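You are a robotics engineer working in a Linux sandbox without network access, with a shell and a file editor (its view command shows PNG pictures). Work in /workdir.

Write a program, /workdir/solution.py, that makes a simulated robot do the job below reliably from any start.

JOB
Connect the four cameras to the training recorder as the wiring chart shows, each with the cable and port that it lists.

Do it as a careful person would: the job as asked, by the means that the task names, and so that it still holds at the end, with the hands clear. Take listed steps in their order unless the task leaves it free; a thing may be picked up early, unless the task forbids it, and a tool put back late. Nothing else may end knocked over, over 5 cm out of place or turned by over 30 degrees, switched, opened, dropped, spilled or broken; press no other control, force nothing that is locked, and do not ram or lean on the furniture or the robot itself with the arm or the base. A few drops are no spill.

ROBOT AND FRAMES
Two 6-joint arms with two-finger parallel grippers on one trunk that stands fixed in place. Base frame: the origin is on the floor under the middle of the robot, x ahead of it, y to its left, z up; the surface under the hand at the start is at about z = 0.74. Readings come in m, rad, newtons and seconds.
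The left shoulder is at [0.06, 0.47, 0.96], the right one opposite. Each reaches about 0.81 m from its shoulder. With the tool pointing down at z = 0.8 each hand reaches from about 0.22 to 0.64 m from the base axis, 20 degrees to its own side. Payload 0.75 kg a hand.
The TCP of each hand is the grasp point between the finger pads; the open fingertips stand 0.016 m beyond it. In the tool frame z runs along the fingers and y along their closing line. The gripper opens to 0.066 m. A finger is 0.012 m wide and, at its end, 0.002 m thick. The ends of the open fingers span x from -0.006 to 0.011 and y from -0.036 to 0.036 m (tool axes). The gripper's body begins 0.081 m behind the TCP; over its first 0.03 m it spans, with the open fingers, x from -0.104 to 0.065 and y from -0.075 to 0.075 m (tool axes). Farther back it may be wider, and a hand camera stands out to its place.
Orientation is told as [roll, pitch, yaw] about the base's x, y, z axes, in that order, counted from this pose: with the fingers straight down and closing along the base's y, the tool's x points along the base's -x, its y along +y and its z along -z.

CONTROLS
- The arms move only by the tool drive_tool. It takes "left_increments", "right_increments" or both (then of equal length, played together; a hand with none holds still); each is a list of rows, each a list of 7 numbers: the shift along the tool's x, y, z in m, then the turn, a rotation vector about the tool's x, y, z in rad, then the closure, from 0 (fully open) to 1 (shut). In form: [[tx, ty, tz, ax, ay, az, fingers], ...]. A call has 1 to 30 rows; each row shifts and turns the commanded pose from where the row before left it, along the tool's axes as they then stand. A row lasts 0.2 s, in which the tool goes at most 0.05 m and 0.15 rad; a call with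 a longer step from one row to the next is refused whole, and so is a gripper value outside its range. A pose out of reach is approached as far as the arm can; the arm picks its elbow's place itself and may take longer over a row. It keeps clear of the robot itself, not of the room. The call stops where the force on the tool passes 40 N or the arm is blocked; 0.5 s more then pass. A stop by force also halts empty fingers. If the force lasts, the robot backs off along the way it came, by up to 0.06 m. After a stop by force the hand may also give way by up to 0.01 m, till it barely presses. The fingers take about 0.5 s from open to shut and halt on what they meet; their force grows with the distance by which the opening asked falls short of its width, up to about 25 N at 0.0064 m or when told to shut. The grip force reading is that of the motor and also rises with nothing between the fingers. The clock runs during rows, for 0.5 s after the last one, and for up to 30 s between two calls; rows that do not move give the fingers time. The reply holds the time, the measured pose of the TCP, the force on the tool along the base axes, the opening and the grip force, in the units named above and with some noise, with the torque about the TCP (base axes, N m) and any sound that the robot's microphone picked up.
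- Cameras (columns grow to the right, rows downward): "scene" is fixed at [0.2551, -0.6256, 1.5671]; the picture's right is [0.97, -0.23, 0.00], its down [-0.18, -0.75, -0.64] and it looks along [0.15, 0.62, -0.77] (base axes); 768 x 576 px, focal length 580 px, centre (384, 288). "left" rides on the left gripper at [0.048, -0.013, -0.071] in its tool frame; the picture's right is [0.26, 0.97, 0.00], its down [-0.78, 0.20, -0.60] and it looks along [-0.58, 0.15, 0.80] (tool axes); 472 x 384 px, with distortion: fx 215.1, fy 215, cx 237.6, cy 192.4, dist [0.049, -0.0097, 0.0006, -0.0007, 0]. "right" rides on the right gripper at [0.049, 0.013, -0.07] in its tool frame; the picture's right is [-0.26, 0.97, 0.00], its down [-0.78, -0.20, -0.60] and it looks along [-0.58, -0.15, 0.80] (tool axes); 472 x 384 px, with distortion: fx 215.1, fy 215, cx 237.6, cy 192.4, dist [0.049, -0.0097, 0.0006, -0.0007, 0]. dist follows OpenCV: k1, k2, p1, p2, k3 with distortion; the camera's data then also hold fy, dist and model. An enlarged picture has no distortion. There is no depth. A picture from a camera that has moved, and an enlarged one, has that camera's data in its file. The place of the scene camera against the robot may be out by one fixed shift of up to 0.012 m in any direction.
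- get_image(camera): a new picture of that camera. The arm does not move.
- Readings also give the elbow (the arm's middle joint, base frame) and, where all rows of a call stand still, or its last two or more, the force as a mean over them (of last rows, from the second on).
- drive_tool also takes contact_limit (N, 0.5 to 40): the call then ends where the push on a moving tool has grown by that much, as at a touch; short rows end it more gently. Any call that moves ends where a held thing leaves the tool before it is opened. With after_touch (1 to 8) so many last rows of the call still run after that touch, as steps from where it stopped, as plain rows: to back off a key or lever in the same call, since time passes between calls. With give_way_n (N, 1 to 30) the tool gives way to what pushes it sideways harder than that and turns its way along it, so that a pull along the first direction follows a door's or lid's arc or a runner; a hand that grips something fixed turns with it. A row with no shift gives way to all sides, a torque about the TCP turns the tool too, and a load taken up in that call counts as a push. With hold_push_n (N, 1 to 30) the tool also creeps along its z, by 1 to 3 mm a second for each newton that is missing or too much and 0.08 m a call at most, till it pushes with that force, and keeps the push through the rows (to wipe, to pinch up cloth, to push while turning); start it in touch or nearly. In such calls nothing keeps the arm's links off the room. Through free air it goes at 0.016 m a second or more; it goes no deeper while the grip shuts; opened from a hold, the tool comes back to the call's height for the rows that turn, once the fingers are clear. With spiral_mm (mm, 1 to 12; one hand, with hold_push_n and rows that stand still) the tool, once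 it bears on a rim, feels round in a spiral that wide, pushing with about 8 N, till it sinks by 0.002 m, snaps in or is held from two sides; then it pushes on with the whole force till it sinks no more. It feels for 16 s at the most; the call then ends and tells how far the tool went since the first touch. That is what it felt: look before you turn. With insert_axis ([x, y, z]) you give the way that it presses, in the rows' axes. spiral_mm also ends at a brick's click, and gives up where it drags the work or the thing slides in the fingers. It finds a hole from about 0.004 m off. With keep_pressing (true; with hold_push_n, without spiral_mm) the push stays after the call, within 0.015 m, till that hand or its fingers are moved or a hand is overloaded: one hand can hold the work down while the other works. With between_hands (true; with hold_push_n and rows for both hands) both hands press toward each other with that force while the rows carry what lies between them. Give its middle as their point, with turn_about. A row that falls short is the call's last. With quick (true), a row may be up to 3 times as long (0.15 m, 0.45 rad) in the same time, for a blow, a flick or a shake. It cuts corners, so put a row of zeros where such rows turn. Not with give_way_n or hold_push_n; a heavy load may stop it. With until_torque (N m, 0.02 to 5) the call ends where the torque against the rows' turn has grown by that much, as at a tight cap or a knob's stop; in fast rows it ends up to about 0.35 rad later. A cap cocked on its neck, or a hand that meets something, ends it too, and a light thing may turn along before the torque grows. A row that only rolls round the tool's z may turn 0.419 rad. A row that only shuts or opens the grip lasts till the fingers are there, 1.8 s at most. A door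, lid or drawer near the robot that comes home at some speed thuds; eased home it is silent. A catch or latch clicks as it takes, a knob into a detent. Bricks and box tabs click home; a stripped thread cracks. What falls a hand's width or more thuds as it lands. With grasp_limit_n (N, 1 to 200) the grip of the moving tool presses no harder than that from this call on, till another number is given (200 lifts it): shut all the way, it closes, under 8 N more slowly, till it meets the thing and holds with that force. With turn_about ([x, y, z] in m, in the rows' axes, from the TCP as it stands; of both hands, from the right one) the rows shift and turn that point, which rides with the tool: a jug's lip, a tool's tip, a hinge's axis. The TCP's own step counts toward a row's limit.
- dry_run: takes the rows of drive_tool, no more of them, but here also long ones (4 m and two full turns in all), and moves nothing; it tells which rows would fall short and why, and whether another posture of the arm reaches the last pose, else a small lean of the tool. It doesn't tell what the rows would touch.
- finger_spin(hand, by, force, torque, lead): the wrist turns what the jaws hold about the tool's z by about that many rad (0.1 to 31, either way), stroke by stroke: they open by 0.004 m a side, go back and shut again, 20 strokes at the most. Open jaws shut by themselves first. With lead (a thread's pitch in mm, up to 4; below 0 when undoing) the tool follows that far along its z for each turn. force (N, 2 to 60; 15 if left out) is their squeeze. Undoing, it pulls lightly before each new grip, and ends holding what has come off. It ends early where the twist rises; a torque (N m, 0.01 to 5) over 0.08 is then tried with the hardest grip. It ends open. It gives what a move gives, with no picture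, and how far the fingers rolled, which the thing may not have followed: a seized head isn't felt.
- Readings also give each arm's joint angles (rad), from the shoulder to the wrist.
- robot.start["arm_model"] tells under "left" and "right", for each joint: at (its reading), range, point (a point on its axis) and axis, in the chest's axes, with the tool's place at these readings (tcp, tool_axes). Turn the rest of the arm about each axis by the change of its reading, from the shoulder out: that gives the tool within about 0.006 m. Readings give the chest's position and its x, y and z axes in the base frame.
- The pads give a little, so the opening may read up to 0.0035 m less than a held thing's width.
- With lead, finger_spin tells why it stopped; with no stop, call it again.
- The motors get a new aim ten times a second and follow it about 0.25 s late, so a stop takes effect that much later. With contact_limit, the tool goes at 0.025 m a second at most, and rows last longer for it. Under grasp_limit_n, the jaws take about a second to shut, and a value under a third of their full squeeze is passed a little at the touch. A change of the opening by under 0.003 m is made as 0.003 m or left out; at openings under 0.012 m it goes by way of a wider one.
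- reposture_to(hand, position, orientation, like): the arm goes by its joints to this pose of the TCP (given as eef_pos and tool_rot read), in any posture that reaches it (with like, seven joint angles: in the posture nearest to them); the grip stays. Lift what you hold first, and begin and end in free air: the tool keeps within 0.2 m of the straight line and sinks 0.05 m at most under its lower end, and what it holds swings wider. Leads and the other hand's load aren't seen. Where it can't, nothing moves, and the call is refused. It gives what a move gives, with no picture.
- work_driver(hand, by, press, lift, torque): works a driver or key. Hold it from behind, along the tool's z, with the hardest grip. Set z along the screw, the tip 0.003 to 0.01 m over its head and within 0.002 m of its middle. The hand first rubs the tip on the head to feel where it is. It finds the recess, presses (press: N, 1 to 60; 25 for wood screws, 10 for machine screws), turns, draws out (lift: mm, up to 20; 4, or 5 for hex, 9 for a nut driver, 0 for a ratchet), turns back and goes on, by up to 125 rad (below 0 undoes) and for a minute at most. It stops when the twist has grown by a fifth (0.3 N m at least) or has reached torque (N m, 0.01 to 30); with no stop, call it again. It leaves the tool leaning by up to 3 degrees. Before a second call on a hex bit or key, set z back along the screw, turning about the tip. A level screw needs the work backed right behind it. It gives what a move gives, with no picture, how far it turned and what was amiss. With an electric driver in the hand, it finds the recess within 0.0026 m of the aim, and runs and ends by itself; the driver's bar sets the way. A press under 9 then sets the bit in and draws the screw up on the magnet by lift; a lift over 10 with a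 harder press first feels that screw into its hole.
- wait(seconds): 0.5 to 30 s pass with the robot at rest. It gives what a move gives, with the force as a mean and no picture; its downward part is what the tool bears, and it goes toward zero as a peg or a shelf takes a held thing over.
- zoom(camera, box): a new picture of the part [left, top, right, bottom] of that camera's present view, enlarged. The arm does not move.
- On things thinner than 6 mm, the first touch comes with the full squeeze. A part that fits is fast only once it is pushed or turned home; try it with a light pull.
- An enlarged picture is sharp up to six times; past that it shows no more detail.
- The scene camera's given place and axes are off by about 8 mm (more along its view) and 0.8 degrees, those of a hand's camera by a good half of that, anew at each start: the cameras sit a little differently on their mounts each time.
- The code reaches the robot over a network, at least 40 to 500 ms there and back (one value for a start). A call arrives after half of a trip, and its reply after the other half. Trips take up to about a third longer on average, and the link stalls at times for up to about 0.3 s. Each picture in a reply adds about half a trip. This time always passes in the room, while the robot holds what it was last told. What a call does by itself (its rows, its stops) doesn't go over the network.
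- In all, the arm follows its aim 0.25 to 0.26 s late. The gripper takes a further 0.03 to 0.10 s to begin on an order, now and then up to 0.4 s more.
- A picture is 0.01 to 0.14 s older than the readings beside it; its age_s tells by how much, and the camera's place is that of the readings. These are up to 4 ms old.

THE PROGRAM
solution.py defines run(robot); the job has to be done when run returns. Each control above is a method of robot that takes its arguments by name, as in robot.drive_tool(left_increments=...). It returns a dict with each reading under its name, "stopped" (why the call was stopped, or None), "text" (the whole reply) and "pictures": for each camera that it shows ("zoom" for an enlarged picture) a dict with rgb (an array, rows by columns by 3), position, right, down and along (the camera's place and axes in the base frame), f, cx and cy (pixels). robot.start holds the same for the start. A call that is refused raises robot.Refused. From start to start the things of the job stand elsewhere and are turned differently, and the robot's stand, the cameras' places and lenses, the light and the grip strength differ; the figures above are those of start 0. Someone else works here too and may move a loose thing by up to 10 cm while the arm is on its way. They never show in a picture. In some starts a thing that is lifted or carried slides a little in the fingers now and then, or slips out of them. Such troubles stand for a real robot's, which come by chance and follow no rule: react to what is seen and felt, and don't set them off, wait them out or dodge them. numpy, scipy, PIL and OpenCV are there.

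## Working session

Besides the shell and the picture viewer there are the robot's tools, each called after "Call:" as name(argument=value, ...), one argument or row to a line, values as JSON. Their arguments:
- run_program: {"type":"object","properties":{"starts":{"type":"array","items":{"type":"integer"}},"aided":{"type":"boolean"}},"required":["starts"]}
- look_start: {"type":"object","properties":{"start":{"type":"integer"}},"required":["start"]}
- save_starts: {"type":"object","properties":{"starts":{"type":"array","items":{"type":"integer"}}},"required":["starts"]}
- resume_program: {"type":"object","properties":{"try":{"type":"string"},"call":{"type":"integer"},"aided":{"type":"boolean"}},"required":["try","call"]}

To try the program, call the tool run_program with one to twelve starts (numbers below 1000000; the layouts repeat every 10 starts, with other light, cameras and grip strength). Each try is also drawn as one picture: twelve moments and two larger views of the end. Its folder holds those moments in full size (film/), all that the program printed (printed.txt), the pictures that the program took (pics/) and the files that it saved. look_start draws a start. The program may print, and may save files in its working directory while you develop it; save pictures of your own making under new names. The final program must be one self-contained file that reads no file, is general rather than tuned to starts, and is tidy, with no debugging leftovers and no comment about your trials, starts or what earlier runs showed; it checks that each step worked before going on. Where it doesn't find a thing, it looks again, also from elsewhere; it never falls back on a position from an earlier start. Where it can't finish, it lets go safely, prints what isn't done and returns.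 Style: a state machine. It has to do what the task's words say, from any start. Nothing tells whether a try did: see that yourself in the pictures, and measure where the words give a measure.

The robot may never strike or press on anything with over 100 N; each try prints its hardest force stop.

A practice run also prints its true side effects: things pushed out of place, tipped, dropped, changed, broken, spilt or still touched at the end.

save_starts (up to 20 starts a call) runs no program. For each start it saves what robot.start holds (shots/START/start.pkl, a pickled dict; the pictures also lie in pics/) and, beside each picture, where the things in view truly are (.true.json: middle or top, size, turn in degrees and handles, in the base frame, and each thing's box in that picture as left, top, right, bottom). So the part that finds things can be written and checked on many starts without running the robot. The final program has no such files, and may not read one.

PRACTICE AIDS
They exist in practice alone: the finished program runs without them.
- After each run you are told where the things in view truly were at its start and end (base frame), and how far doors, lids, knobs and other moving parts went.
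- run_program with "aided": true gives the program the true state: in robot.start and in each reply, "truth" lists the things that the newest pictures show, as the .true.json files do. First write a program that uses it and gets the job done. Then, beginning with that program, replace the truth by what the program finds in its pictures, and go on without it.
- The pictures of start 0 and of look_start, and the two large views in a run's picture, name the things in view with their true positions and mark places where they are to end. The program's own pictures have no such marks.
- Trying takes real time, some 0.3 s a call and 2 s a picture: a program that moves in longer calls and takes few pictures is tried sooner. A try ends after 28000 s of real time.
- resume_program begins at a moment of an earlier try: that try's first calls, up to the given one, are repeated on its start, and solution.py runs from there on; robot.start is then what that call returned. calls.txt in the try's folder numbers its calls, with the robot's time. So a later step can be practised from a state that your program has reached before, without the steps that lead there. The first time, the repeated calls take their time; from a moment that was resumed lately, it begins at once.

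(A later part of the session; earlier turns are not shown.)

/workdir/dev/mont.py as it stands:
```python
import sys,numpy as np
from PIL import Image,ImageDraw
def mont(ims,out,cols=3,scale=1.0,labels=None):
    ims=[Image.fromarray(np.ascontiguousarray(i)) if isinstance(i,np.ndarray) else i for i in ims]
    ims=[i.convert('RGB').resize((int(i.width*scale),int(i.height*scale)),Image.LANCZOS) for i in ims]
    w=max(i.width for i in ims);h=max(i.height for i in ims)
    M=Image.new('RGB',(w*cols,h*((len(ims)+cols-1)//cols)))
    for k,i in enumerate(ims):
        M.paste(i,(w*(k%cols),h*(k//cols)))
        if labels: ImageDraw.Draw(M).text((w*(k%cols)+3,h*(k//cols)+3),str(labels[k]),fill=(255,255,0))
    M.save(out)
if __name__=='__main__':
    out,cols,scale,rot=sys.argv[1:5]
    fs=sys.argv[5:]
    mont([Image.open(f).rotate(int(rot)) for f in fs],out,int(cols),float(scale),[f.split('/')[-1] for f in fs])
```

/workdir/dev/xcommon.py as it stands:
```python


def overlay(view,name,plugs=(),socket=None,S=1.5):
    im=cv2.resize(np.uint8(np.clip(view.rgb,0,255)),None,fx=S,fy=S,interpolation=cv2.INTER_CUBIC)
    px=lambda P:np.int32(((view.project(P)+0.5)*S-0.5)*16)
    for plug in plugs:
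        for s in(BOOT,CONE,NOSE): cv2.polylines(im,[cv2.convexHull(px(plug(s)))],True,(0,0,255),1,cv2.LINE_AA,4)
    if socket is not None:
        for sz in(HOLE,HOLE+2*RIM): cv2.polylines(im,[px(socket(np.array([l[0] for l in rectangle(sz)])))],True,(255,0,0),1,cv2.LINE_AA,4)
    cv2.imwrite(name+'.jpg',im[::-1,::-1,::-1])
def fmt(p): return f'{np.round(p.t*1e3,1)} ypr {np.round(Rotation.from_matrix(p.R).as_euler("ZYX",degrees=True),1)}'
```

View /tmp/m.png

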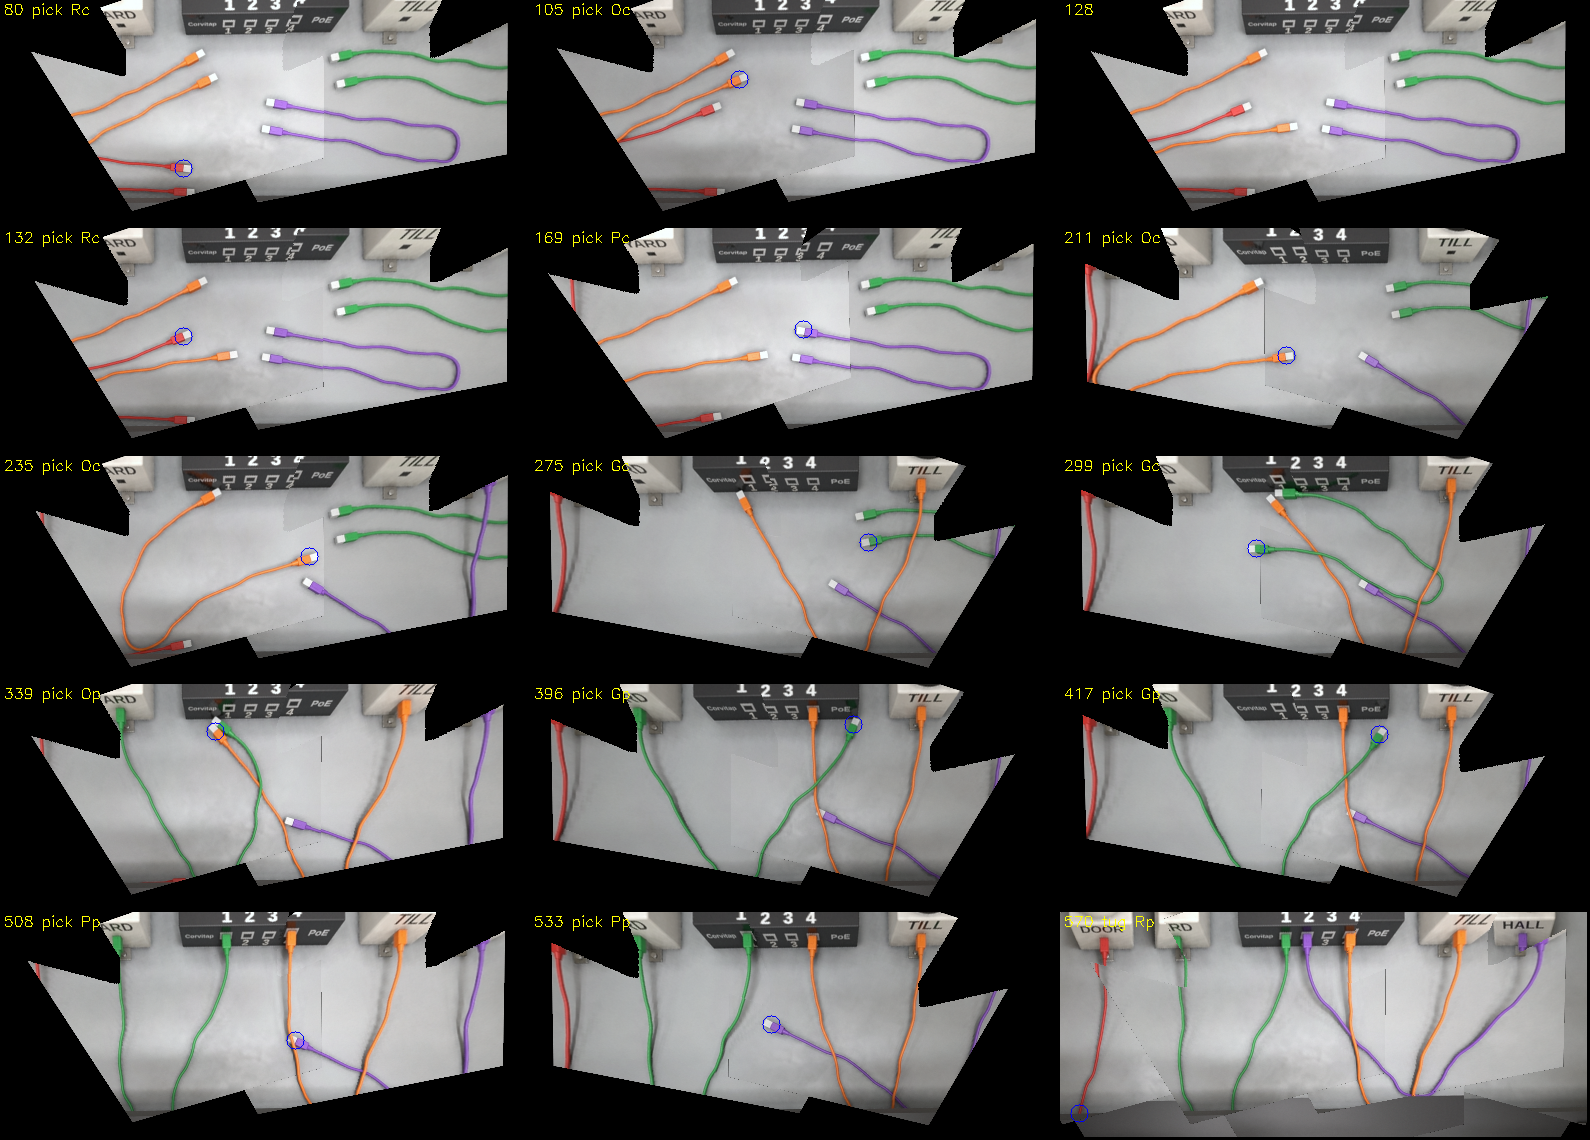

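```bash
cd /workdir; cat dev/lib.py | head -80; grep -n "survey" runs/061_start239/dbg.txt | sed -n 1,14p | cut -c1-330
```

```text
import pickle,glob,sys,os,json
import numpy as np,cv2
np.set_printoptions(precision=1,suppress=True,linewidth=220)
src=''.join(open(f).read() for f in sorted(glob.glob('/workdir/src/*.py')))
exec(compile(src,'src','exec'),globals())
exec(open('/workdir/dev/xcommon.py').read(),globals())
sys.path.insert(0,'/workdir/dev')
from mont import mont
def load(run):
    d=glob.glob(f'/workdir/runs/{run}*')[0]
    return pickle.load(open(d+"/log.pkl","rb"))[:2]
def pic(reply,cam='zoom'):
    p=dict(reply['pictures'][cam])
    if isinstance(p['rgb'],bytes): p['rgb']=cv2.imdecode(np.frombuffer(p['rgb'],np.uint8),1)
    return p
def views(run):
    """(index, side, View with fingers/tool) for each zoom of a run; calibrations are redone."""
    start,log=load(run); rd=dict(start)
    class Rb:
        def zoom(s,camera,box): return {'pictures':{'zoom':pic(s.e[3])}}
    rb=Rb(); rb.start=start; H={s:Hand(rb,s,rd) for s in('left','right')}; done=set(); out=[]
    for i,e in enumerate(log):
        if e[1]: continue
        if e[0]=='zoom' and e[2]['camera']!='scene':
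            rb.e=e; h=H[e[2]['camera']]
            if h.side not in done:
                if h.calibrate(): done.add(h.side)
            out.append((i+1,h.side,(lambda h=h,e=e,r=dict(rd),o=h.offset,w=h.white:_look(rb,h,e,r,o,w))))
        elif e[0]!='dry_run': rd.update(e[3])
    return out,H
def _look(rb,h,e,r,o,w):
    rb.e=e; h.readings=r; h.offset,h.white=o,w
    return h.look(np.array([.4,0,.75]),2)
dbg=say=shot=checkpoint=lambda *a,**k:None
import io as _io
class _U(pickle.Unpickler):
    def persistent_load(s,n): return globals()[n]
def snap(run,idx=None):
    d=glob.glob(f'/workdir/runs/{run}*')[0]
    start,log,snaps=pickle.load(open(d+'/log.pkl','rb'))
    k=sorted(snaps)[0] if idx is None else idx
    return _U(_io.BytesIO(snaps[k][1])).load()
class Replay:
    """view(i): the View of call i with the calibration of the last snapshot before it; .job is that snapshot."""
    def __init__(s,run):
        s.dir=glob.glob(f'/workdir/runs/{run}*')[0]
        s.start,s.log,s.snaps=pickle.load(open(s.dir+'/log.pkl','rb'))
        s.lines=[(int(l[1:l.index(']')]),l[l.index(']')+1:].strip()) for l in open(s.dir+'/dbg.txt') if l.startswith('[')]
        s.base=s.lines[0][0] if s.lines[0][1].startswith('-- survey') or s.lines[0][1].startswith('-- inspect') else 0
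    def zoom(s,camera,box): return {'pictures':{'zoom':pic(s.e[3])}}
    def view(s,i):
        k=max((k for k in s.snaps if k<=i),default=min(s.snaps)); s.job=_U(_io.BytesIO(s.snaps[k][1])).load()
        for h in s.job.hands:
            if isinstance(h.offset,np.ndarray): h.offset=Pose(h.offset)
        rd=s.job.hand.readings
        for e in s.log[(k if k<=i else 0)-s.base:i-s.base]:
            if e[0]!='zoom': rd.update(e[3])
        s.e=s.log[i-1-s.base]; s.hand=[h for h in s.job.hands if h.side==s.e[2]['camera']][0]; s.hand.robot=s
        return s.hand.look(np.array([.4,0,.75]),2)
    def cable(s,i):
        import re
        t=[t for n,t in s.lines if n<=i and re.match(r'## (pick|tug)|grasp',t)][-1]
        return [c for c in s.job.cables if c.name in t][0]
def unfmt(t):
    import re
    a,b=[np.array(x.split(),float) for x in re.findall(r'\[([^\]]*)\]',t)[-2:]]
    return Pose(a/1e3,Rotation.from_euler('ZYX',b,degrees=True).as_matrix())
70:[80] -- survey t 125 cpu 9
72:[82] survey left 0.11 [('orange', 0, 0.388, 0.097, -64), ('orange', 0, 0.43, 0.119, -60), ('red', 0, 0.23, 0.142, -96), ('red', 0, 0.188, 0.137, -92)]
73:[84] survey left -0.11 [('orange', 0, 0.388, 0.097, -64), ('orange', 0, 0.43, 0.119, -60), ('red', 0, 0.23, 0.142, -96), ('red', 0, 0.188, 0.137, -92)]
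94:[105] -- survey t 157 cpu 11
96:[107] survey left 0.11 [('orange', 0, 0.431, 0.119, -60), ('orange', 0, 0.388, 0.096, -68), ('red', 0, 0.338, 0.142, -68), ('red', 0, 0.189, 0.136, -92)]
97:[109] survey left -0.11 [('orange', 0, 0.431, 0.119, -60), ('orange', 0, 0.388, 0.096, -68), ('red', 0, 0.338, 0.142, -68), ('red', 0, 0.189, 0.136, -92)]
118:[128] -- survey t 186 cpu 13
120:[130] survey left 0.11 [('orange', 0, 0.431, 0.115, -64), ('orange', 0, 0.304, 0.062, -80), ('red', 0, 0.337, 0.142, -68), ('red', 0, 0.189, 0.136, -92)]
121:[132] survey left -0.11 [('orange', 0, 0.431, 0.115, -64), ('orange', 0, 0.304, 0.062, -80), ('red', 0, 0.337, 0.142, -68), ('red', 0, 0.189, 0.136, -92), ('orange', 2.1, 0.306, 0.06, -84)]
123:[132] -- survey t 192 cpu 14
124:[134] survey left 0 0.11 [('purple', 0, 0.346, -0.018, 80), ('purple', 0, 0.299, -0.01, 80), ('orange', 0, 0.431, 0.114, -64), ('orange', 0, 0.304, 0.061, -80), ('red', 0, 0.337, 0.142, -68), ('red', 0.1, 0.188, 0.137, -92)]
125:[136] survey left 0 -0.11 [('purple', 0, 0.301, -0.01, 80), ('purple', 0, 0.349, -0.019, 80), ('orange', 2.2, 0.307, 0.06, -80), ('green', 0, 0.429, -0.132, 100), ('green', 0, 0.382, -0.142, 100)]
160:[169] -- survey t 241 cpu 18
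161:[171] survey left 0 0.11 [('purple', 0, 0.298, -0.01, 80), ('purple', 0, 0.346, -0.018, 80), ('orange', 0, 0.303, 0.06, -80), ('orange', 0, 0.432, 0.114, -64), ('red', 0, 0.194, 0.142, -80)]
```

```bash
cd /workdir; for r in 060_start209 060_start219 059_start189 061_start229; do python3 dev/brief.py $r | grep -E "^==|Rp" | head -12 | cut -c1-170; done; sed -n 1,110p src/20_arm.py
```

```text
== 060_start209
 order 0 ['Pc','Rc','Gp','Gc','Rp','Op','Oc','Pp']
305 tug Rp L 3 (8,0,-36) [.196 .174] -92. !short
312 tug Rp L 3 (8,0,-36) [.195 .173] -92. !short
410 tug Rp L 9 (8,0,-12) [.19 .25] -143.3 w.0042 >(27.30.-12.)
433 Rp L (40,-54,0) d40 [.2 .211] -108
436 Rp L (40,-15,-17) d40 [.204 .212] -108 g !short
448 Rp L (40,-42,0) d40 [.2 .211] -108 g !short
460 tug Rp L 3 (25,-25,-12) [.2 .211] -116. w.0038 >(31.16.-9.)
483 Rp L (40,0,0) d40 [.251 .145] -112 g l e HOME
== 060_start219
 order 0 ['Pc','Rc','Gp','Gc','Rp','Op','Oc','Pp']
268 tug Rp L 1 (8,0,-36) [.205 .2 ] -92. !short
283 tug Rp L 3 (8,0,-36) [.203 .197] -92. !short
298 tug Rp L 5 (8,0,-36) [.203 .2 ] -88. !short
323 tug Rp L 1 (25,0,12) [.19 .54] 132.3 w.0031 >(43.30..)
362 Rp L (40,0,0) d40 [.394 .367] 60
388 tug Rp L 12 (8,0,-12) [.18 .16] -117.9 w.0039 >(27.16.-105.)
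409 Rp L (40,-15,0) d40 [.252 .157] -104 g l e HOME
== 059_start189
603 tug Rp R 5 (8,0,-12) [.185 .02 ] -153.8 w.0042 >(33.-10.-105.) !stop
628 Rp L (40,0,0) d40 [.254 -.072] -148
638 Rp R (32,0,0) d32 [.253 -.078] -156
647 Rp L (25,0,9) d25 [.334 .003] -168
656 Rp R (32,0,0) d32 [.255 -.078] -156 g
668 tug Rp L 1 (8,0,0) [.251 -.071] -144. w.0
702 Rp R (25,15,-35) d25 [.254 -.08 ] -156
728 tug Rp L 3 (8,0,0) [.253 -.075] -148. w.0002
760 tug Rp R 5 (8,0,0) [.259 -.082] -156.
785 tug Rp L 12 (8,0,0) [.256 -.074] -104.
811 tug Rp L 15 (8,0,0) [.258 -.081] -56.
== 061_start229
# ---------------------------------------------------------------- arms

FULL_OPENING, FULL_SQUEEZE = 0.066, 200
JOINTS = [0, 1, 3, 4, 5, 6]
UPPER_ARM, UPPER_ARM_LEAN, FOREARM, WRIST_TO_TCP = 0.3059, 0.196, 0.3, 0.1997
LONGEST_REACH = 0.597
JOINT_STIFFNESS = np.array([172, 200, 270, 50, 100, 42])


class Chain:
    """Kinematics of one arm."""

    def __init__(self, model, chest):
        self.zero = np.array(model['at'])[JOINTS]
        self.limits = np.array(model['range'])[JOINTS]
        self.points = chest(np.array(model['point'])[JOINTS])
        self.axes = unit(np.array(model['axis'])[JOINTS] @ chest.R.T)
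        self.tool = chest @ Pose(model['tcp'], orthonormal(np.array(model['tool_axes']).T))
        self.shoulder = self.points[1]

    def forward(self, q):
        """The tool's pose and its Jacobian."""
        R, t, axes, points = np.eye(3), np.zeros(3), [], []
        for axis, point, angle in zip(self.axes, self.points, q - self.zero):
            axes.append(R @ axis)
            points.append(R @ point + t)
            joint = turn(axis * angle)
            t, R = t + R @ (point - joint @ point), R @ joint
        tool = Pose(t, R) @ self.tool
        return tool, np.vstack([np.cross(axes, tool.t - np.array(points)).T, np.transpose(axes)])

    def solve(self, pose, q):
        """The joint angles near q that give the pose, or None."""
        for _ in range(30):
            tool, J = self.forward(q)
            error = np.r_[pose.t - tool.t, turn_vector(pose.R @ tool.R.T)]
            if np.abs(error).max() < 1e-5:
                return q
            step = np.linalg.solve(J.T @ J + 1e-6 * np.eye(6), J.T @ error)
            q = q + step * min(1.0, 0.4 / np.abs(step).max())
        return None

    def elbow_up(self, pose, spare):
        """The joint angles for the pose, or None if it is out of easy reach or needs the wrist nearly straight."""
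        x, y, z = pose(-Z * WRIST_TO_TCP) - self.shoulder
        length, azimuth, slope = np.linalg.norm([x, y, z]), np.arctan2(y, x), np.arctan2(np.hypot(x, y), z)
        if length > LONGEST_REACH - spare or np.hypot(x, y) < 0.12:
            return None
        upper = slope - np.arccos((UPPER_ARM ** 2 + length ** 2 - FOREARM ** 2) / (2 * UPPER_ARM * length))
        fore = slope + np.arccos((FOREARM ** 2 + length ** 2 - UPPER_ARM ** 2) / (2 * FOREARM * length))
        R, way = (turn(Z * azimuth) @ turn(Y * fore)).T @ pose.R, np.sign(self.axes[0, 2])
        q = np.array([way * azimuth, upper - UPPER_ARM_LEAN, fore - upper + UPPER_ARM_LEAN,
                      way * np.arctan2(R[1, 2], R[0, 2]), np.arccos(np.clip(R[2, 2], -1, 1)),
                      way * np.arctan2(R[2, 1], -R[2, 0])])
        return q if q[4] > 0.08 and abs(q[3]) < 1.6 + 0.8 * q[4] else None

    def track(self, q, poses):
        """The joint angles from q on through the poses, or None."""
        path = [q]
        for pose in poses:
            path.append(self.solve(pose, path[-1]))
            if path[-1] is None:
                return None

    def swing(self, start, goal):
        """The tool's poses while all joints turn evenly from start to goal."""
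        poses = [self.forward(q)[0] for q in np.linspace(start, goal, 7)]
        length, angle = 6 * np.max([a.distance(b) for a, b in zip(poses, poses[1:])], 0)
        count = int(max(length / 0.04, angle / 0.13, np.abs(goal - start).max() / 0.15)) + 1
        return [self.forward(q)[0] for q in np.linspace(start, goal, count + 1)[1:]]


class Arm:
    """One arm with its gripper. Its joints are soft and stick within a band around their aim,
    so a fine move leads each joint by the edge of that band, and by more where it has to push.
    The joints really stand at their readings plus bias; the aim is told in terms of the readings."""

    def __init__(self, robot, side, readings):
        self.robot, self.side, self.readings = robot, side, readings
        self.sign = 1 if side == 'left' else -1
        chest = Pose(readings['chest position'], np.array(readings['chest axes']).T)
        self.chain = Chain(readings['arm_model'][side], chest)
        self.aim, self.bias = self.read_pose, np.zeros(6)
        self.closure = float(np.clip(1 - self.width / FULL_OPENING, 0, 1))
        self.upper_edge = np.array([3, 5, 7, 3, 0, 2]) * 1e-3
        self.shoulder_play = 0.074
        self.strain, self.heard = np.zeros(6), ''

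    @property
    def read_pose(self):
        R = Rotation.from_euler('xyz', self.readings[self.side + '_tool_rot']).as_matrix()
        return Pose(self.readings[self.side + '_eef_pos'], R @ FINGERS_DOWN)

    def angles_for(self, read_pose):
        """The joints' readings that go with a pose near the present one."""
        rough = np.array(self.readings[self.side + '_joint angles'])[JOINTS]
        fine = self.chain.solve(read_pose, rough)
        return rough if fine is None else fine

    @property
    def joints(self):
        return self.angles_for(self.read_pose) + self.bias

    @property
    def pose(self):
        return self.chain.forward(self.joints)[0]

    @property
    def width(self):
```

```bash
cd /workdir; sed -n 110,241p src/20_arm.py; sed -n 1,75p src/40_models.py
```

```text
    def width(self):
        return self.readings[self.side + '_width']

    @property
    def lead(self):
        """How far each joint's aim is ahead of the joint."""
        return self.angles_for(self.aim) - self.angles_for(self.read_pose)

    def posture(self, pose, spare=0.0):
        """The joint angles for the pose, or None if it leaves too little to spare of the reach or a joint's range."""
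        q = self.chain.elbow_up(pose, spare)
        room = -1 if q is None else ((q - self.bias - self.chain.limits.T) * [[1], [-1]]).min()
        return q if room > 0.06 + 10 * spare else None

    def lever(self, q):
        return max(0.25, abs(self.chain.forward(q)[1][2, 1]))

    def band(self, q):
        """The width of each joint's band; the shoulder's grows with the arm's weight on it."""
        return np.array([0.005, self.shoulder_play * self.lever(q), 0.011, 0.004, 0.005, 0.004])

    def aim_for(self, q):
        return self.chain.forward(q - self.bias + self.strain)[0]

    def drive(self, aims, rest=0, **options):
        """Pass through the aims, then rest for some rows; True if nothing stopped the arm."""
        aims = [pose for a, b in zip([self.aim] + aims, aims) for pose in a.line_to(b, 0.045, 0.14)]
        aims += (aims[-1:] or [self.aim]) * rest
        for first in range(0, len(aims), 30):
            rows = []
            for aim in aims[first:first + 30]:
                step = np.round(self.aim.step_to(aim), 4)
                rows.append([*map(float, step), self.closure])
                self.aim = self.aim.nudged(step)
            reply = self.robot.drive_tool(**{self.side + '_increments': rows}, **options)
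            self.readings.update(reply)
            self.heard += reply.get('heard') or ''
            fell_short = any(words in reply['text'] for words in ('out of reach', 'now the measured'))
            if reply['stopped'] or fell_short or self.aim.distance(self.read_pose)[0] > 0.06:
                self.aim, self.strain = self.read_pose, np.zeros(6)
                return False
        return True

    def open_to(self, width, rest=3):
        self.closure = round(float(np.clip(1 - width / FULL_OPENING, 0, 1)), 3)
        self.drive([], rest)

    def pinch(self, force=FULL_SQUEEZE):
        self.closure = 1.0
        self.drive([], 5, grasp_limit_n=force)

    def relax(self):
        """Stop pushing: aim each joint at the middle of its band."""
        q, self.strain = self.joints, np.zeros(6)
        self.drive([self.aim_for(q + self.upper_edge - self.band(q) / 2)], 1)

    def follow(self, poses, force=np.zeros(3), at=np.zeros(3), rest=1):
        """Pass through the poses, pushing with a force at a point of the tool.
        Gives the joints' planned path, or None if the arm was stopped."""
        path, aims = self.chain.track(self.joints, poses), []
        if path is None:
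            return None
        lead = np.clip(self.lead - self.strain, self.upper_edge - self.band(path[0]), self.upper_edge)
        tool, J = self.chain.forward(path[0])
        self.strain = J.T @ np.r_[force, np.cross(tool.R @ at, force)] / JOINT_STIFFNESS
        for step, q in zip(np.diff(path, axis=0), path[1:]):
            before, lead = lead, np.where(np.abs(step) > 2e-4, self.upper_edge - (step < 0) * self.band(q), lead)
            if not aims and np.abs(lead - before).max() > 0.02:
                aims.append(self.aim_for(path[0] + lead))
            aims.append(self.aim_for(q + lead))
        return path if self.drive(aims, rest) else None

    def move(self, poses):
        """Follow the poses through free air, and learn from where the joints come to rest."""
        path = self.follow(poses)
        if path is not None:
            self.learn_band(path)
        return path is not None

    def glide(self, goal, stride=0.012):
        return self.move(self.pose.line_to(goal, stride, 0.08))

    def learn_band(self, path):
        """A joint that has surely moved one way at last rests at that edge of its band."""
        q, lead, steps = self.joints, self.lead, np.diff(path, axis=0)
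        way, band = np.sign(steps[-1]), self.band(q)
        onward = np.cumprod(steps[::-1] * way > -2e-4, axis=0)
        run = (steps[::-1] * way * onward).sum(0)
        sure = (run > 0.004 + band / 3) | (onward[-1] > 0) & (run > 1e-3) & ((q - path[0]) * way > 2e-3)
        edge = np.where(sure, lead + (way < 0) * band, np.clip(self.upper_edge, lead, lead + band))
        if sure[1] and way[1] < 0:
            self.shoulder_play = np.clip(self.shoulder_play - 0.6 * (edge - self.upper_edge)[1] / self.lever(q), 0.03, 0.13)
            edge[1] = self.upper_edge[1]
        self.upper_edge = np.clip(self.upper_edge + 0.75 * (edge - self.upper_edge), -0.05, 0.05)

    def place(self, goal, tolerance=1.2 * MM, tries=3):
        """Bring the tool's reading close to the goal; False if something stops it."""
        for _ in range(tries):
            if not self.glide(goal):
                return False
            length, angle = self.pose.distance(goal)
            if length < tolerance and angle < tolerance * 20:
                break
        return True


# ---------------------------------------------------------------- keeping clear

def lattice(xs, ys, zs):
    return np.stack(np.meshgrid(xs, ys, zs), -1).reshape(-1, 3)


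GRIPPER_BODY = np.vstack([
    lattice([-30, 30], np.linspace(-75, 75, 7), [-75, -110]),
    lattice([-95], [-28, 0, 28], [-105]), lattice([-105], [-28, 0, 28], [-130]), lattice([-62], [-20, 20], [-90]),
    lattice([65], [-25, 0, 25], [-68, -92]), lattice([-42, 42], [-42, 0, 42], [-150, -200, -240])]) * MM
GRIPPER = np.vstack([GRIPPER_BODY] + [
    lattice([-2 - 0.331 * up, 8 + 0.209 * up], [-14 - 0.43 * up, 14 + 0.43 * up], [16 - up]) * MM for up in range(0, 57, 7)])
OPEN_TIPS = lattice([-2, 8], [-36, 36], [16]) * MM
LADEN_GRIPPER = np.vstack([GRIPPER, [-0.02, 0, 0.024]])
STAND_X = 0.168
STAND_FOOT = np.array([0.165, 0, 0.76])
STAND = (Pose(), [-1, -1, 0], [STAND_X, 1, 0.89])


def clearance(boxes, points):
    """How far the points stay out of the boxes, each given by a pose and two corners."""
    gaps = []
    for pose, low, high in boxes:
        local = (points - pose.t) @ pose.R
        gaps.append(np.maximum(low - local, local - high).max(1).min())
    return min(gaps)
# ---------------------------------------------------------------- the fingers as seen

TIP_FRONT, TIP_BACK, TIP_Z = -2 * MM, 8 * MM, 16 * MM


def finger_corners(side, width, length):
    """A finger's wedge (tool frame): inner front, inner back, outer back and outer
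    front corner at its end, then the same that far up."""
    end = np.array([[TIP_FRONT, 0, TIP_Z], [TIP_BACK, 0, TIP_Z],
                    [TIP_BACK, 1.8 * MM, TIP_Z], [TIP_FRONT, 1.8 * MM, TIP_Z]])
    flare = np.array([[-0.331, 0.091, -1], [0.209, 0.091, -1], [0.209, 0.431, -1], [-0.331, 0.431, -1]])
    return (np.vstack([end, end + flare * length]) + Y * width / 2) * [1, side, 1]


def finger_model(width):
    def model(view, tool):
        lines = []
        for side in (1, -1):
            c = finger_corners(side, width, 22 * MM)
            lines += [(c[0], c[4], -X - side * Y), (c[0], c[1], Z - side * Y), (c[2], c[6], X + side * Y)]
        points, normals, _ = straight_edges(view, tool, lines, np.zeros_like(view.fingers))
        return [Edges(points, normals, 80 * np.log(view.grey + 10), 10)]
    return model


# ---------------------------------------------------------------- plugs

# A plug's frame lies where its boot meets its clear nose: x to the nose, z to the latch.
BOOT_LENGTH, BOOT_WIDTH, BOOT_HEIGHT = 23.3 * MM, 13.85 * MM, 11 * MM
NOSE_LENGTH, CONE_LENGTH = 13.5 * MM, 10 * MM
CONE_END, BOOT_MIDDLE, NOSE_TIP = -X * (BOOT_LENGTH + CONE_LENGTH), -X * BOOT_LENGTH / 2, X * NOSE_LENGTH
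LYING_Z = TABLE_Z + BOOT_HEIGHT / 2
VIVID = 0.27


def plug_solids():
    """Corner points of the boot, the cone behind it, the nose and a stub of cable."""
    signs = np.array([[a, b, c] for a in (1, -1) for b in (1, -1) for c in (1, -1)])
    arc = np.linspace(0, np.pi / 2, 5)
    octant = np.array([[np.cos(e) * np.cos(a), np.cos(e) * np.sin(a), np.sin(e)] for e in arc for a in arc])
    corner = np.array([BOOT_LENGTH, BOOT_WIDTH, BOOT_HEIGHT]) / 2 + (octant - 1) * 2 * MM
    boot = (corner[None] * signs[:, None]).reshape(-1, 3) - X * BOOT_LENGTH / 2
    nose = np.vstack([np.c_[np.full(4, x), signs[:4, 1:] * (np.array([5.87, 4.03]) - cut) * MM]
                      for x, cut in ((0, 0), (NOSE_LENGTH - 0.9 * MM, 0), (NOSE_LENGTH, 0.9))])
    circle = np.linspace(0, 2 * np.pi, 24, endpoint=False)

    def round_part(*rings):
        return np.vstack([np.c_[np.full(24, x), r * np.cos(circle), r * np.sin(circle)] for x, r in rings])

    end = -BOOT_LENGTH - CONE_LENGTH
    return (boot, round_part((-BOOT_LENGTH, 4.78 * MM), (end, 3.4 * MM)), nose,
            round_part((end, 2.7 * MM), (end - 6 * MM, 2.7 * MM)))


BOOT, CONE, NOSE, STUB = plug_solids()
FEELER, BENDS = lattice(np.arange(-24, 0, 2), [-1.5, 0, 1.5], [0]) * MM, np.arange(-40, 41, 4) * DEG
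FEELERS = np.array([FEELER @ turn(Z * bend).T for bend in BENDS])


def pitched(angle):
    """A plug's turn about the middle of its boot, nose down."""
    return Pose(BOOT_MIDDLE, turn(Y * angle)) @ Pose(-BOOT_MIDDLE)


def rolled(angle):
    """A plug's turn about its own length."""
    return Pose(R=turn(X * angle))


def rise_for(roll):
    """How much higher a plug lies for being rolled."""
    return -rolled(roll)(BOOT)[:, 2].min() - BOOT_HEIGHT / 2


def roll_of(plug):
```

```bash
cd /workdir; cat src/10_geometry.py | sed -n 1,97p; cat dev/res.py; cat dev/xcommon.py | head -50; ls dev
```

```text
"""Wire the cameras to the recorder as the wall chart shows."""
from itertools import combinations, islice, permutations, product, takewhile

import cv2
import numpy as np
from scipy.linalg import block_diag
from scipy.ndimage import gaussian_filter1d, map_coordinates
from scipy.sparse.csgraph import dijkstra, minimum_spanning_tree
from scipy.spatial import cKDTree
from scipy.spatial.transform import Rotation

MM = 1e-3
DEG = np.pi / 180
X, Y, Z = np.eye(3)
TABLE_Z = 0.74
FINGERS_DOWN = np.diag([-1.0, 1.0, -1.0])


# ---------------------------------------------------------------- geometry

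def turn(vector):
    return cv2.Rodrigues(np.asarray(vector, float))[0]


def turn_vector(matrix):
    return Rotation.from_matrix(matrix).as_rotvec()


def unit(vectors):
    return vectors / (np.linalg.norm(vectors, axis=-1, keepdims=True) + 1e-12)


def wrap(angle):
    return (angle + np.pi) % (2 * np.pi) - np.pi


def half_wrap(angle):
    """The same for things that look alike after half a turn."""
    return wrap(2 * angle) / 2


def orthonormal(matrix):
    u, _, vt = np.linalg.svd(matrix)
    return u @ vt


class Pose:
    """A place t with axes R."""

    def __init__(self, t=(0, 0, 0), R=np.eye(3)):
        self.t, self.R = np.array(t, float), np.array(R, float)

    def __matmul__(self, other):
        return Pose(self.R @ other.t + self.t, self.R @ other.R)

    def __call__(self, points):
        return np.asarray(points) @ self.R.T + self.t

    @property
    def inverse(self):
        return Pose(-self.R.T @ self.t, self.R.T)

    @property
    def heading(self):
        return np.arctan2(self.R[1, 0], self.R[0, 0])

    def shifted(self, offset):
        return Pose(self.t + offset, self.R)

    def nudged(self, step):
        """Shift by step[:3] and turn by step[3:], both in the pose's own axes."""
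        return self @ Pose(step[:3], turn(step[3:]))

    def step_to(self, other):
        return np.r_[self.R.T @ (other.t - self.t), turn_vector(self.R.T @ other.R)]

    def distance(self, other):
        step = self.step_to(other)
        return np.linalg.norm(step[:3]), np.linalg.norm(step[3:])

    def line_to(self, other, stride, swing):
        """Poses along the straight way to other, which is the last of them."""
        length, angle = self.distance(other)
        count = max(1, int(np.ceil(max(length / stride, angle / swing))))
        step = self.step_to(other)
        return [self.nudged(step * (i + 1) / count) for i in range(count)]


def level(point, heading):
    return Pose(point, turn(Z * heading))


def tool_pose(point, heading=0.0, tilt=0.0):
    """The tool facing along heading, its fingers tilted forward from straight down."""
    return Pose(point, turn(Z * heading) @ turn(-Y * tilt) @ FINGERS_DOWN)


def resumed(job):
    for c in job.cables: c.turn=getattr(c,"turn",0); c.lane=getattr(c,"lane",None)
    for s in job.sockets: s.proud=False
    job.seen=None; job.picks_left=max(job.picks_left,40)
    global TIME_CAP
    TIME_CAP=job.hand.readings['time_s']+MORE
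    return job.survey if any(c.open_sockets for c in job.cables) else job.inspect
MORE=900


def overlay(view,name,plugs=(),socket=None,S=1.5):
    im=cv2.resize(np.uint8(np.clip(view.rgb,0,255)),None,fx=S,fy=S,interpolation=cv2.INTER_CUBIC)
    px=lambda P:np.int32(((view.project(P)+0.5)*S-0.5)*16)
    for plug in plugs:
        for s in(BOOT,CONE,NOSE): cv2.polylines(im,[cv2.convexHull(px(plug(s)))],True,(0,0,255),1,cv2.LINE_AA,4)
    if socket is not None:
        for sz in(HOLE,HOLE+2*RIM): cv2.polylines(im,[px(socket(np.array([l[0] for l in rectangle(sz)])))],True,(255,0,0),1,cv2.LINE_AA,4)
    cv2.imwrite(name+'.jpg',im[::-1,::-1,::-1])
def fmt(p): return f'{np.round(p.t*1e3,1)} ypr {np.round(Rotation.from_matrix(p.R).as_euler("ZYX",degrees=True),1)}'
a1.py
a10.py
a11.py
a12.py
a13.py
a14.py
a15.py
a16.py
a17.py
a18.py
a19.py
a2.py
a20.py
a21.py
a22.py
a23.py
a3.py
a4.py
a5.py
a6.py
a7.py
a8.py
a9.py
b1.py
b2.py
b3.py
b4.py
b5.py
b6.py
ba.py
ba2.py
brief.py
build.sh
bylayout.py
c1.py
c10.py
c11.py
c2.py
c3.py
c4.py
c5.py
c6.py
c7.py
c8.py
c9.py
cap.py
ch1.py
ch2.py
ch3.py
cr.py
cr2.py
doubts.py
e1.py
e10.py
e11.py
e12.py
e13.py
e14.py
e15.py
e16.py
e17.py
e18.py
e19.py
e2.py
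e20.py
e3.py
e4.py
e5.py
e6.py
e7.py
e7head.py
e8.py
e9.py
ed.py
ev.sh
explib.py
g1.py
he.py
hk.py
jd.py
jl.py
k1.py
kin.py
lib.py
logwrap.py
mont.py
only.py
order.py
p1.py
p2.py
p3.py
p4.py
peek.py
pics.sh
plot.py
res.py
rolls.py
shorts.py
shorts2.py
solution_030.py
src_b045
src_b050
src_b055
src_b058
src_b059
src_b060
src_b061
src_ctx11a
src_ctx2
src_ctx3
src_ctx4
src_ctx5
src_ctx6
src_ctx7
src_ctx8
src_ctx9
src_handover
starts.py
story.py
story0.py
t1.py
t2.py
tidyx.py
top.py
tugs.py
undef.py
vis0.py
xcommon.py
xe.py
```

```bash
cd /workdir; cat dev/logwrap.py; cat dev/ed.py; for r in 221 231 223 233 229 214 224; do echo == $r; grep -E "survey (left|right)|## (pick|tug|home)" runs/061_start$r/dbg.txt | python3 -c "
import sys,re
last=None
for l in sys.stdin:
    n=l[1:l.index(']')]
    if 'home' in l: print(n,'HOME',l.split('home the')[1][:24].strip(),end=' | ')
    for c,d,x,y,h in re.findall(r\"\('(\w+)', ([\d.]+), ([\d.-]+), ([\d.-]+), (-?\d+)\)\",l):
        if float(x)<0.24 and (c,round(float(x),2),round(float(y),2))!=last: print(n,c[0],d,x,y,h,end=' | '); last=(c,round(float(x),2),round(float(y),2))
print()"; done
```

```text
# ---- development wrapper
import pickle as _pk, time as _tm, io as _io, glob as _gl, copy as _cp, os as _os
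np.set_printoptions(precision=3,suppress=True,linewidth=250,legacy='1.25')
class _Log:
    def __init__(s,r): s.r=r; s.start=r.start; s.Refused=r.Refused; s.log=[]; s.base=0; s.snaps={}
    def __getattr__(s,n):
        if n.startswith('__'): raise AttributeError(n)
        f=getattr(s.r,n)
        def g(**k):
            try: o=f(**k)
            except s.Refused as e:
                dbg('REFUSED',n,e); raise
            q={a:b for a,b in o.items() if a not in('pictures','text')}
            q['pictures']={c:{**p,'rgb':cv2.imencode('.png',p['rgb'])[1].tobytes()} for c,p in o.get('pictures',{}).items()}
            s.log.append((n,'',k,q))
            if o.get('stopped'): dbg('   [stopped]',o['stopped'][:150])
            for l in o.get('text','').split('\n'):
                if any(w in l for w in('sound','heard','click','thud','microphone','short','reach')) or (n=='drive_tool' and l.strip() and not l.startswith(('left','right','chest','time_s','stops so far','stopped in'))): dbg('   [text]',l[:200])
            return o
        return g
_LOG=None
def _n(): return _LOG.base+len(_LOG.log) if _LOG else 0
def dbg(*a):
    with open('dbg.txt','a') as f: print(f'[{_n()}]',*a,file=f)
def say(*a): dbg('##',*a)
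def shot(view,name,*plugs,socket=None):
    _os.makedirs('v',exist_ok=True); overlay(view,f'v/{_n():04d}_{name}',plugs,socket)
def checkpoint(job,state):
    dbg('--',state.__name__,'t',round(job.hand.readings['time_s']),'cpu',round(_tm.process_time()))
    if state.__name__ in('survey','inspect'):
        keep=job.views,job.pick; job.views,job.pick=[],None
        for h in job.hands: h.robot=None
        rd=job.hand.readings; rd.pop('pictures',None)
        _LOG.snaps[_n()]=(state.__name__,_flat(job))
        for h in job.hands: h.robot=_LOG
        job.views,job.pick=keep
class _P(_pk.Pickler):
    def persistent_id(s,o): return o.__name__ if isinstance(o,type) and o.__name__ in globals() and globals()[o.__name__] is o and o.__module__==Job.__module__ else None
    def reducer_override(s,o):
        if type(o).__module__==Job.__module__ and not isinstance(o,type): return (object.__new__,(type(o),),o.__dict__)
        return NotImplemented
class _U(_pk.Unpickler):
    def persistent_load(s,n): return globals()[n]
def _flat(o):
    b=_io.BytesIO(); _P(b).dump(o); return b.getvalue()
_run=run
def run(robot):
    global _LOG
    _LOG=r=_Log(robot)
    try:
        if 'RESUME' in globals():
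            for RES in RESUME:
                start,log,snaps=_pk.load(open(_gl.glob(f'/workdir/runs/{RES[0]}*')[0]+'/log.pkl','rb'))
                if abs(_U(_io.BytesIO(snaps[RES[1]][1])).load().hand.readings['time_s']-robot.start['time_s'])<1.5: break
            else: raise SystemExit('no snapshot')
            r.start=start; r.base=RES[1]; name,flat=snaps[RES[1]]
            job=Job(r); old=_U(_io.BytesIO(flat)).load(); job.__dict__.update(old.__dict__)
            for h in job.hands:
                h.robot=r
                if isinstance(h.offset,np.ndarray): h.offset=Pose(h.offset)
            state=getattr(job,name)
            if 'resumed' in globals(): state=resumed(job) or None
            while state:
                checkpoint(job,state); state=state()
        else: _run(r)
    finally: _pk.dump((r.start,r.log,r.snaps),open('log.pkl','wb'))
def sub(f,a,b,n=1):
    f='/workdir/src/'+f
    s=open(f).read(); assert s.count(a)>=1,(f,a)
    if n==1: assert s.count(a)==1,(f,a,s.count(a))
    open(f,'w').write(s.replace(a,b))
def cut(f,a,b,new):
    f='/workdir/src/'+f
    s=open(f).read(); assert s.count(a)==1,(f,a,s.count(a)); i=s.index(a); j=s.index(b,i+1) if b else len(s)
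    open(f,'w').write(s[:i]+new+s[j:])
A,V,M,H,P,J='20_arm.py','30_vision.py','40_models.py','50_hand.py','55_plan.py','60_job.py'
== 221
72 p 0 0.198 -0.111 104 | 72 p 0 0.232 -0.13 112 | 93 p 0 0.198 -0.106 104 | 93 p 0 0.233 -0.118 116 | 95 p 0 0.198 -0.106 104 | 95 p 0 0.233 -0.118 116 | 115 p 0 0.199 -0.107 104 | 144 r 0 0.204 0.147 -96 | 180 HOME purple cable's camera [ | 186 p 0 0.225 -0.157 76 | 188 r 0 0.205 0.148 -96 | 219 HOME red cable's camera [13. | 225 r 0 0.219 0.196 -76 | 227 p 0.2 0.225 -0.163 76 | 247 r 0 0.219 0.195 -76 | 249 p 0.2 0.225 -0.162 76 | 280 HOME orange cable's camera [ | 286 p 0 0.224 -0.157 76 | 288 r 0.9 0.222 0.204 -76 | 309 p 0 0.224 -0.157 76 | 311 r 0.8 0.223 0.205 -72 | 365 p 0.2 0.225 -0.163 76 | 395 HOME green cable's camera [1 | 401 r 0 0.221 0.196 -72 | 403 p 0.2 0.226 -0.163 72 | 424 p 0 0.224 -0.157 76 | 426 r 0.6 0.223 0.205 -72 | 445 p 0 0.224 -0.157 76 | 447 r 0.6 0.223 0.205 -72 | 476 HOME orange cable's recorder | 482 p 0 0.224 -0.157 76 | 484 r 0.8 0.223 0.204 -72 | 506 p 0.2 0.225 -0.163 72 | 536 HOME green cable's recorder | 
== 231
68 p 0 0.197 -0.111 104 | 68 p 0 0.231 -0.129 112 | 91 p 0 0.231 -0.118 116 | 91 p 0 0.198 -0.106 100 | 93 p 0 0.231 -0.118 116 | 93 p 0 0.198 -0.106 100 | 159 p 0 0.198 -0.104 100 | 188 r 0 0.203 0.147 -96 | 223 HOME purple cable's camera [ | 229 p 0 0.22 -0.148 72 | 231 r 0 0.203 0.146 -96 | 261 HOME red cable's camera [13. | 267 r 0 0.218 0.196 -76 | 269 p 0.5 0.221 -0.152 72 | 290 r 0 0.219 0.196 -76 | 292 p 0.2 0.221 -0.151 72 | 324 HOME orange cable's camera [ | 332 r 0.2 0.22 0.202 -76 | 392 HOME green cable's camera [1 | 400 p 0.5 0.22 -0.152 72 | 430 HOME orange cable's recorder | 438 r 0.3 0.22 0.2 -76 | 460 p 0.7 0.22 -0.152 72 | 491 HOME green cable's recorder | 497 r 0 0.218 0.196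 -76 | 499 p 0.8 0.22 -0.151 72 | 533 HOME red cable's recorder po | 
== 223
64 r 0 0.223 0.037 -92 | 115 p 0 0.197 -0.062 96 | 143 r 0 0.224 0.039 -92 | 176 HOME red cable's camera [13. | 184 p 0 0.198 -0.062 96 | 214 HOME green cable's camera [1 | 220 p 1.5 0.237 -0.006 80 | 220 r 0 0.239 0.069 -72 | 253 HOME purple cable's camera [ | 316 HOME orange cable's camera [ | 322 g 1.2 0.204 -0.264 -100 | 354 HOME orange cable's recorder | 424 HOME red cable's recorder po | 480 HOME purple cable's recorder | 540 HOME green cable's recorder | 
== 233
64 r 0 0.222 0.039 -92 | 116 p 0 0.196 -0.061 96 | 144 r 0 0.224 0.04 -92 | 193 HOME red cable's camera [13. | 201 p 0 0.197 -0.061 96 | 232 HOME green cable's camera [1 | 238 p 1.5 0.236 -0.006 80 | 272 HOME purple cable's camera [ | 351 HOME orange cable's camera [ | 359 r 0 0.209 0.074 -88 | 392 HOME orange cable's recorder | 
== 229
84 r 0 0.232 0.144 -96 | 84 r 1.3 0.191 0.138 -88 | 86 r 0 0.232 0.144 -96 | 86 r 1.3 0.191 0.138 -88 | 165 HOME red cable's camera [13. | 171 r 0 0.196 0.143 -80 | 204 HOME purple cable's camera [ | 268 HOME orange cable's camera [ | 335 HOME green cable's camera [1 | 404 HOME orange cable's recorder | 469 HOME green cable's recorder | 536 HOME purple cable's recorder | 
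== 214
154 HOME red cable's camera [13. | 184 p 0 0.239 -0.069 92 | 230 HOME green cable's camera [1 | 238 p 0 0.22 -0.073 100 | 272 HOME purple cable's camera [ | 392 HOME orange cable's camera [ | 430 HOME orange cable's recorder | 489 HOME green cable's recorder | 529 HOME red cable's recorder po | 594 HOME purple cable's recorder | 
== 224
152 HOME red cable's camera [13. | 215 HOME green cable's camera [1 | 223 p 0 0.22 -0.073 100 | 254 HOME purple cable's camera [ | 320 HOME orange cable's camera [ | 376 HOME green cable's recorder | 417 HOME red cable's recorder po | 480 HOME purple cable's recorder | 
```

```bash
cd /workdir; python3 dev/brief.py 061_start233 | tail -n +8| cut -c1-150; python3 dev/story.py 061_start233 195 860 3 560
```

```text
241 Pc R (25,0,0) d25 [.418 -.098] 8 g l e HOME
281 Oc L (25,0,0) r [.334 .072] -80 g l >(35.-8.-75.) !stop
304 Oc R (25,30,9) d25 [.344 .004] -76 g l RG >(328.8-23.7-46.6) g l e HOME
359 Op R (25,30,9) d25 [.457 .066] -20 g l e HOME
400 Gp R (25,0,0) r [.272 -.258] -84 g l >(41.2.3.)
423 Gp L (25,0,0) d25 [.422 .017] 0 g l !stop give up >(41.12.3.)
```

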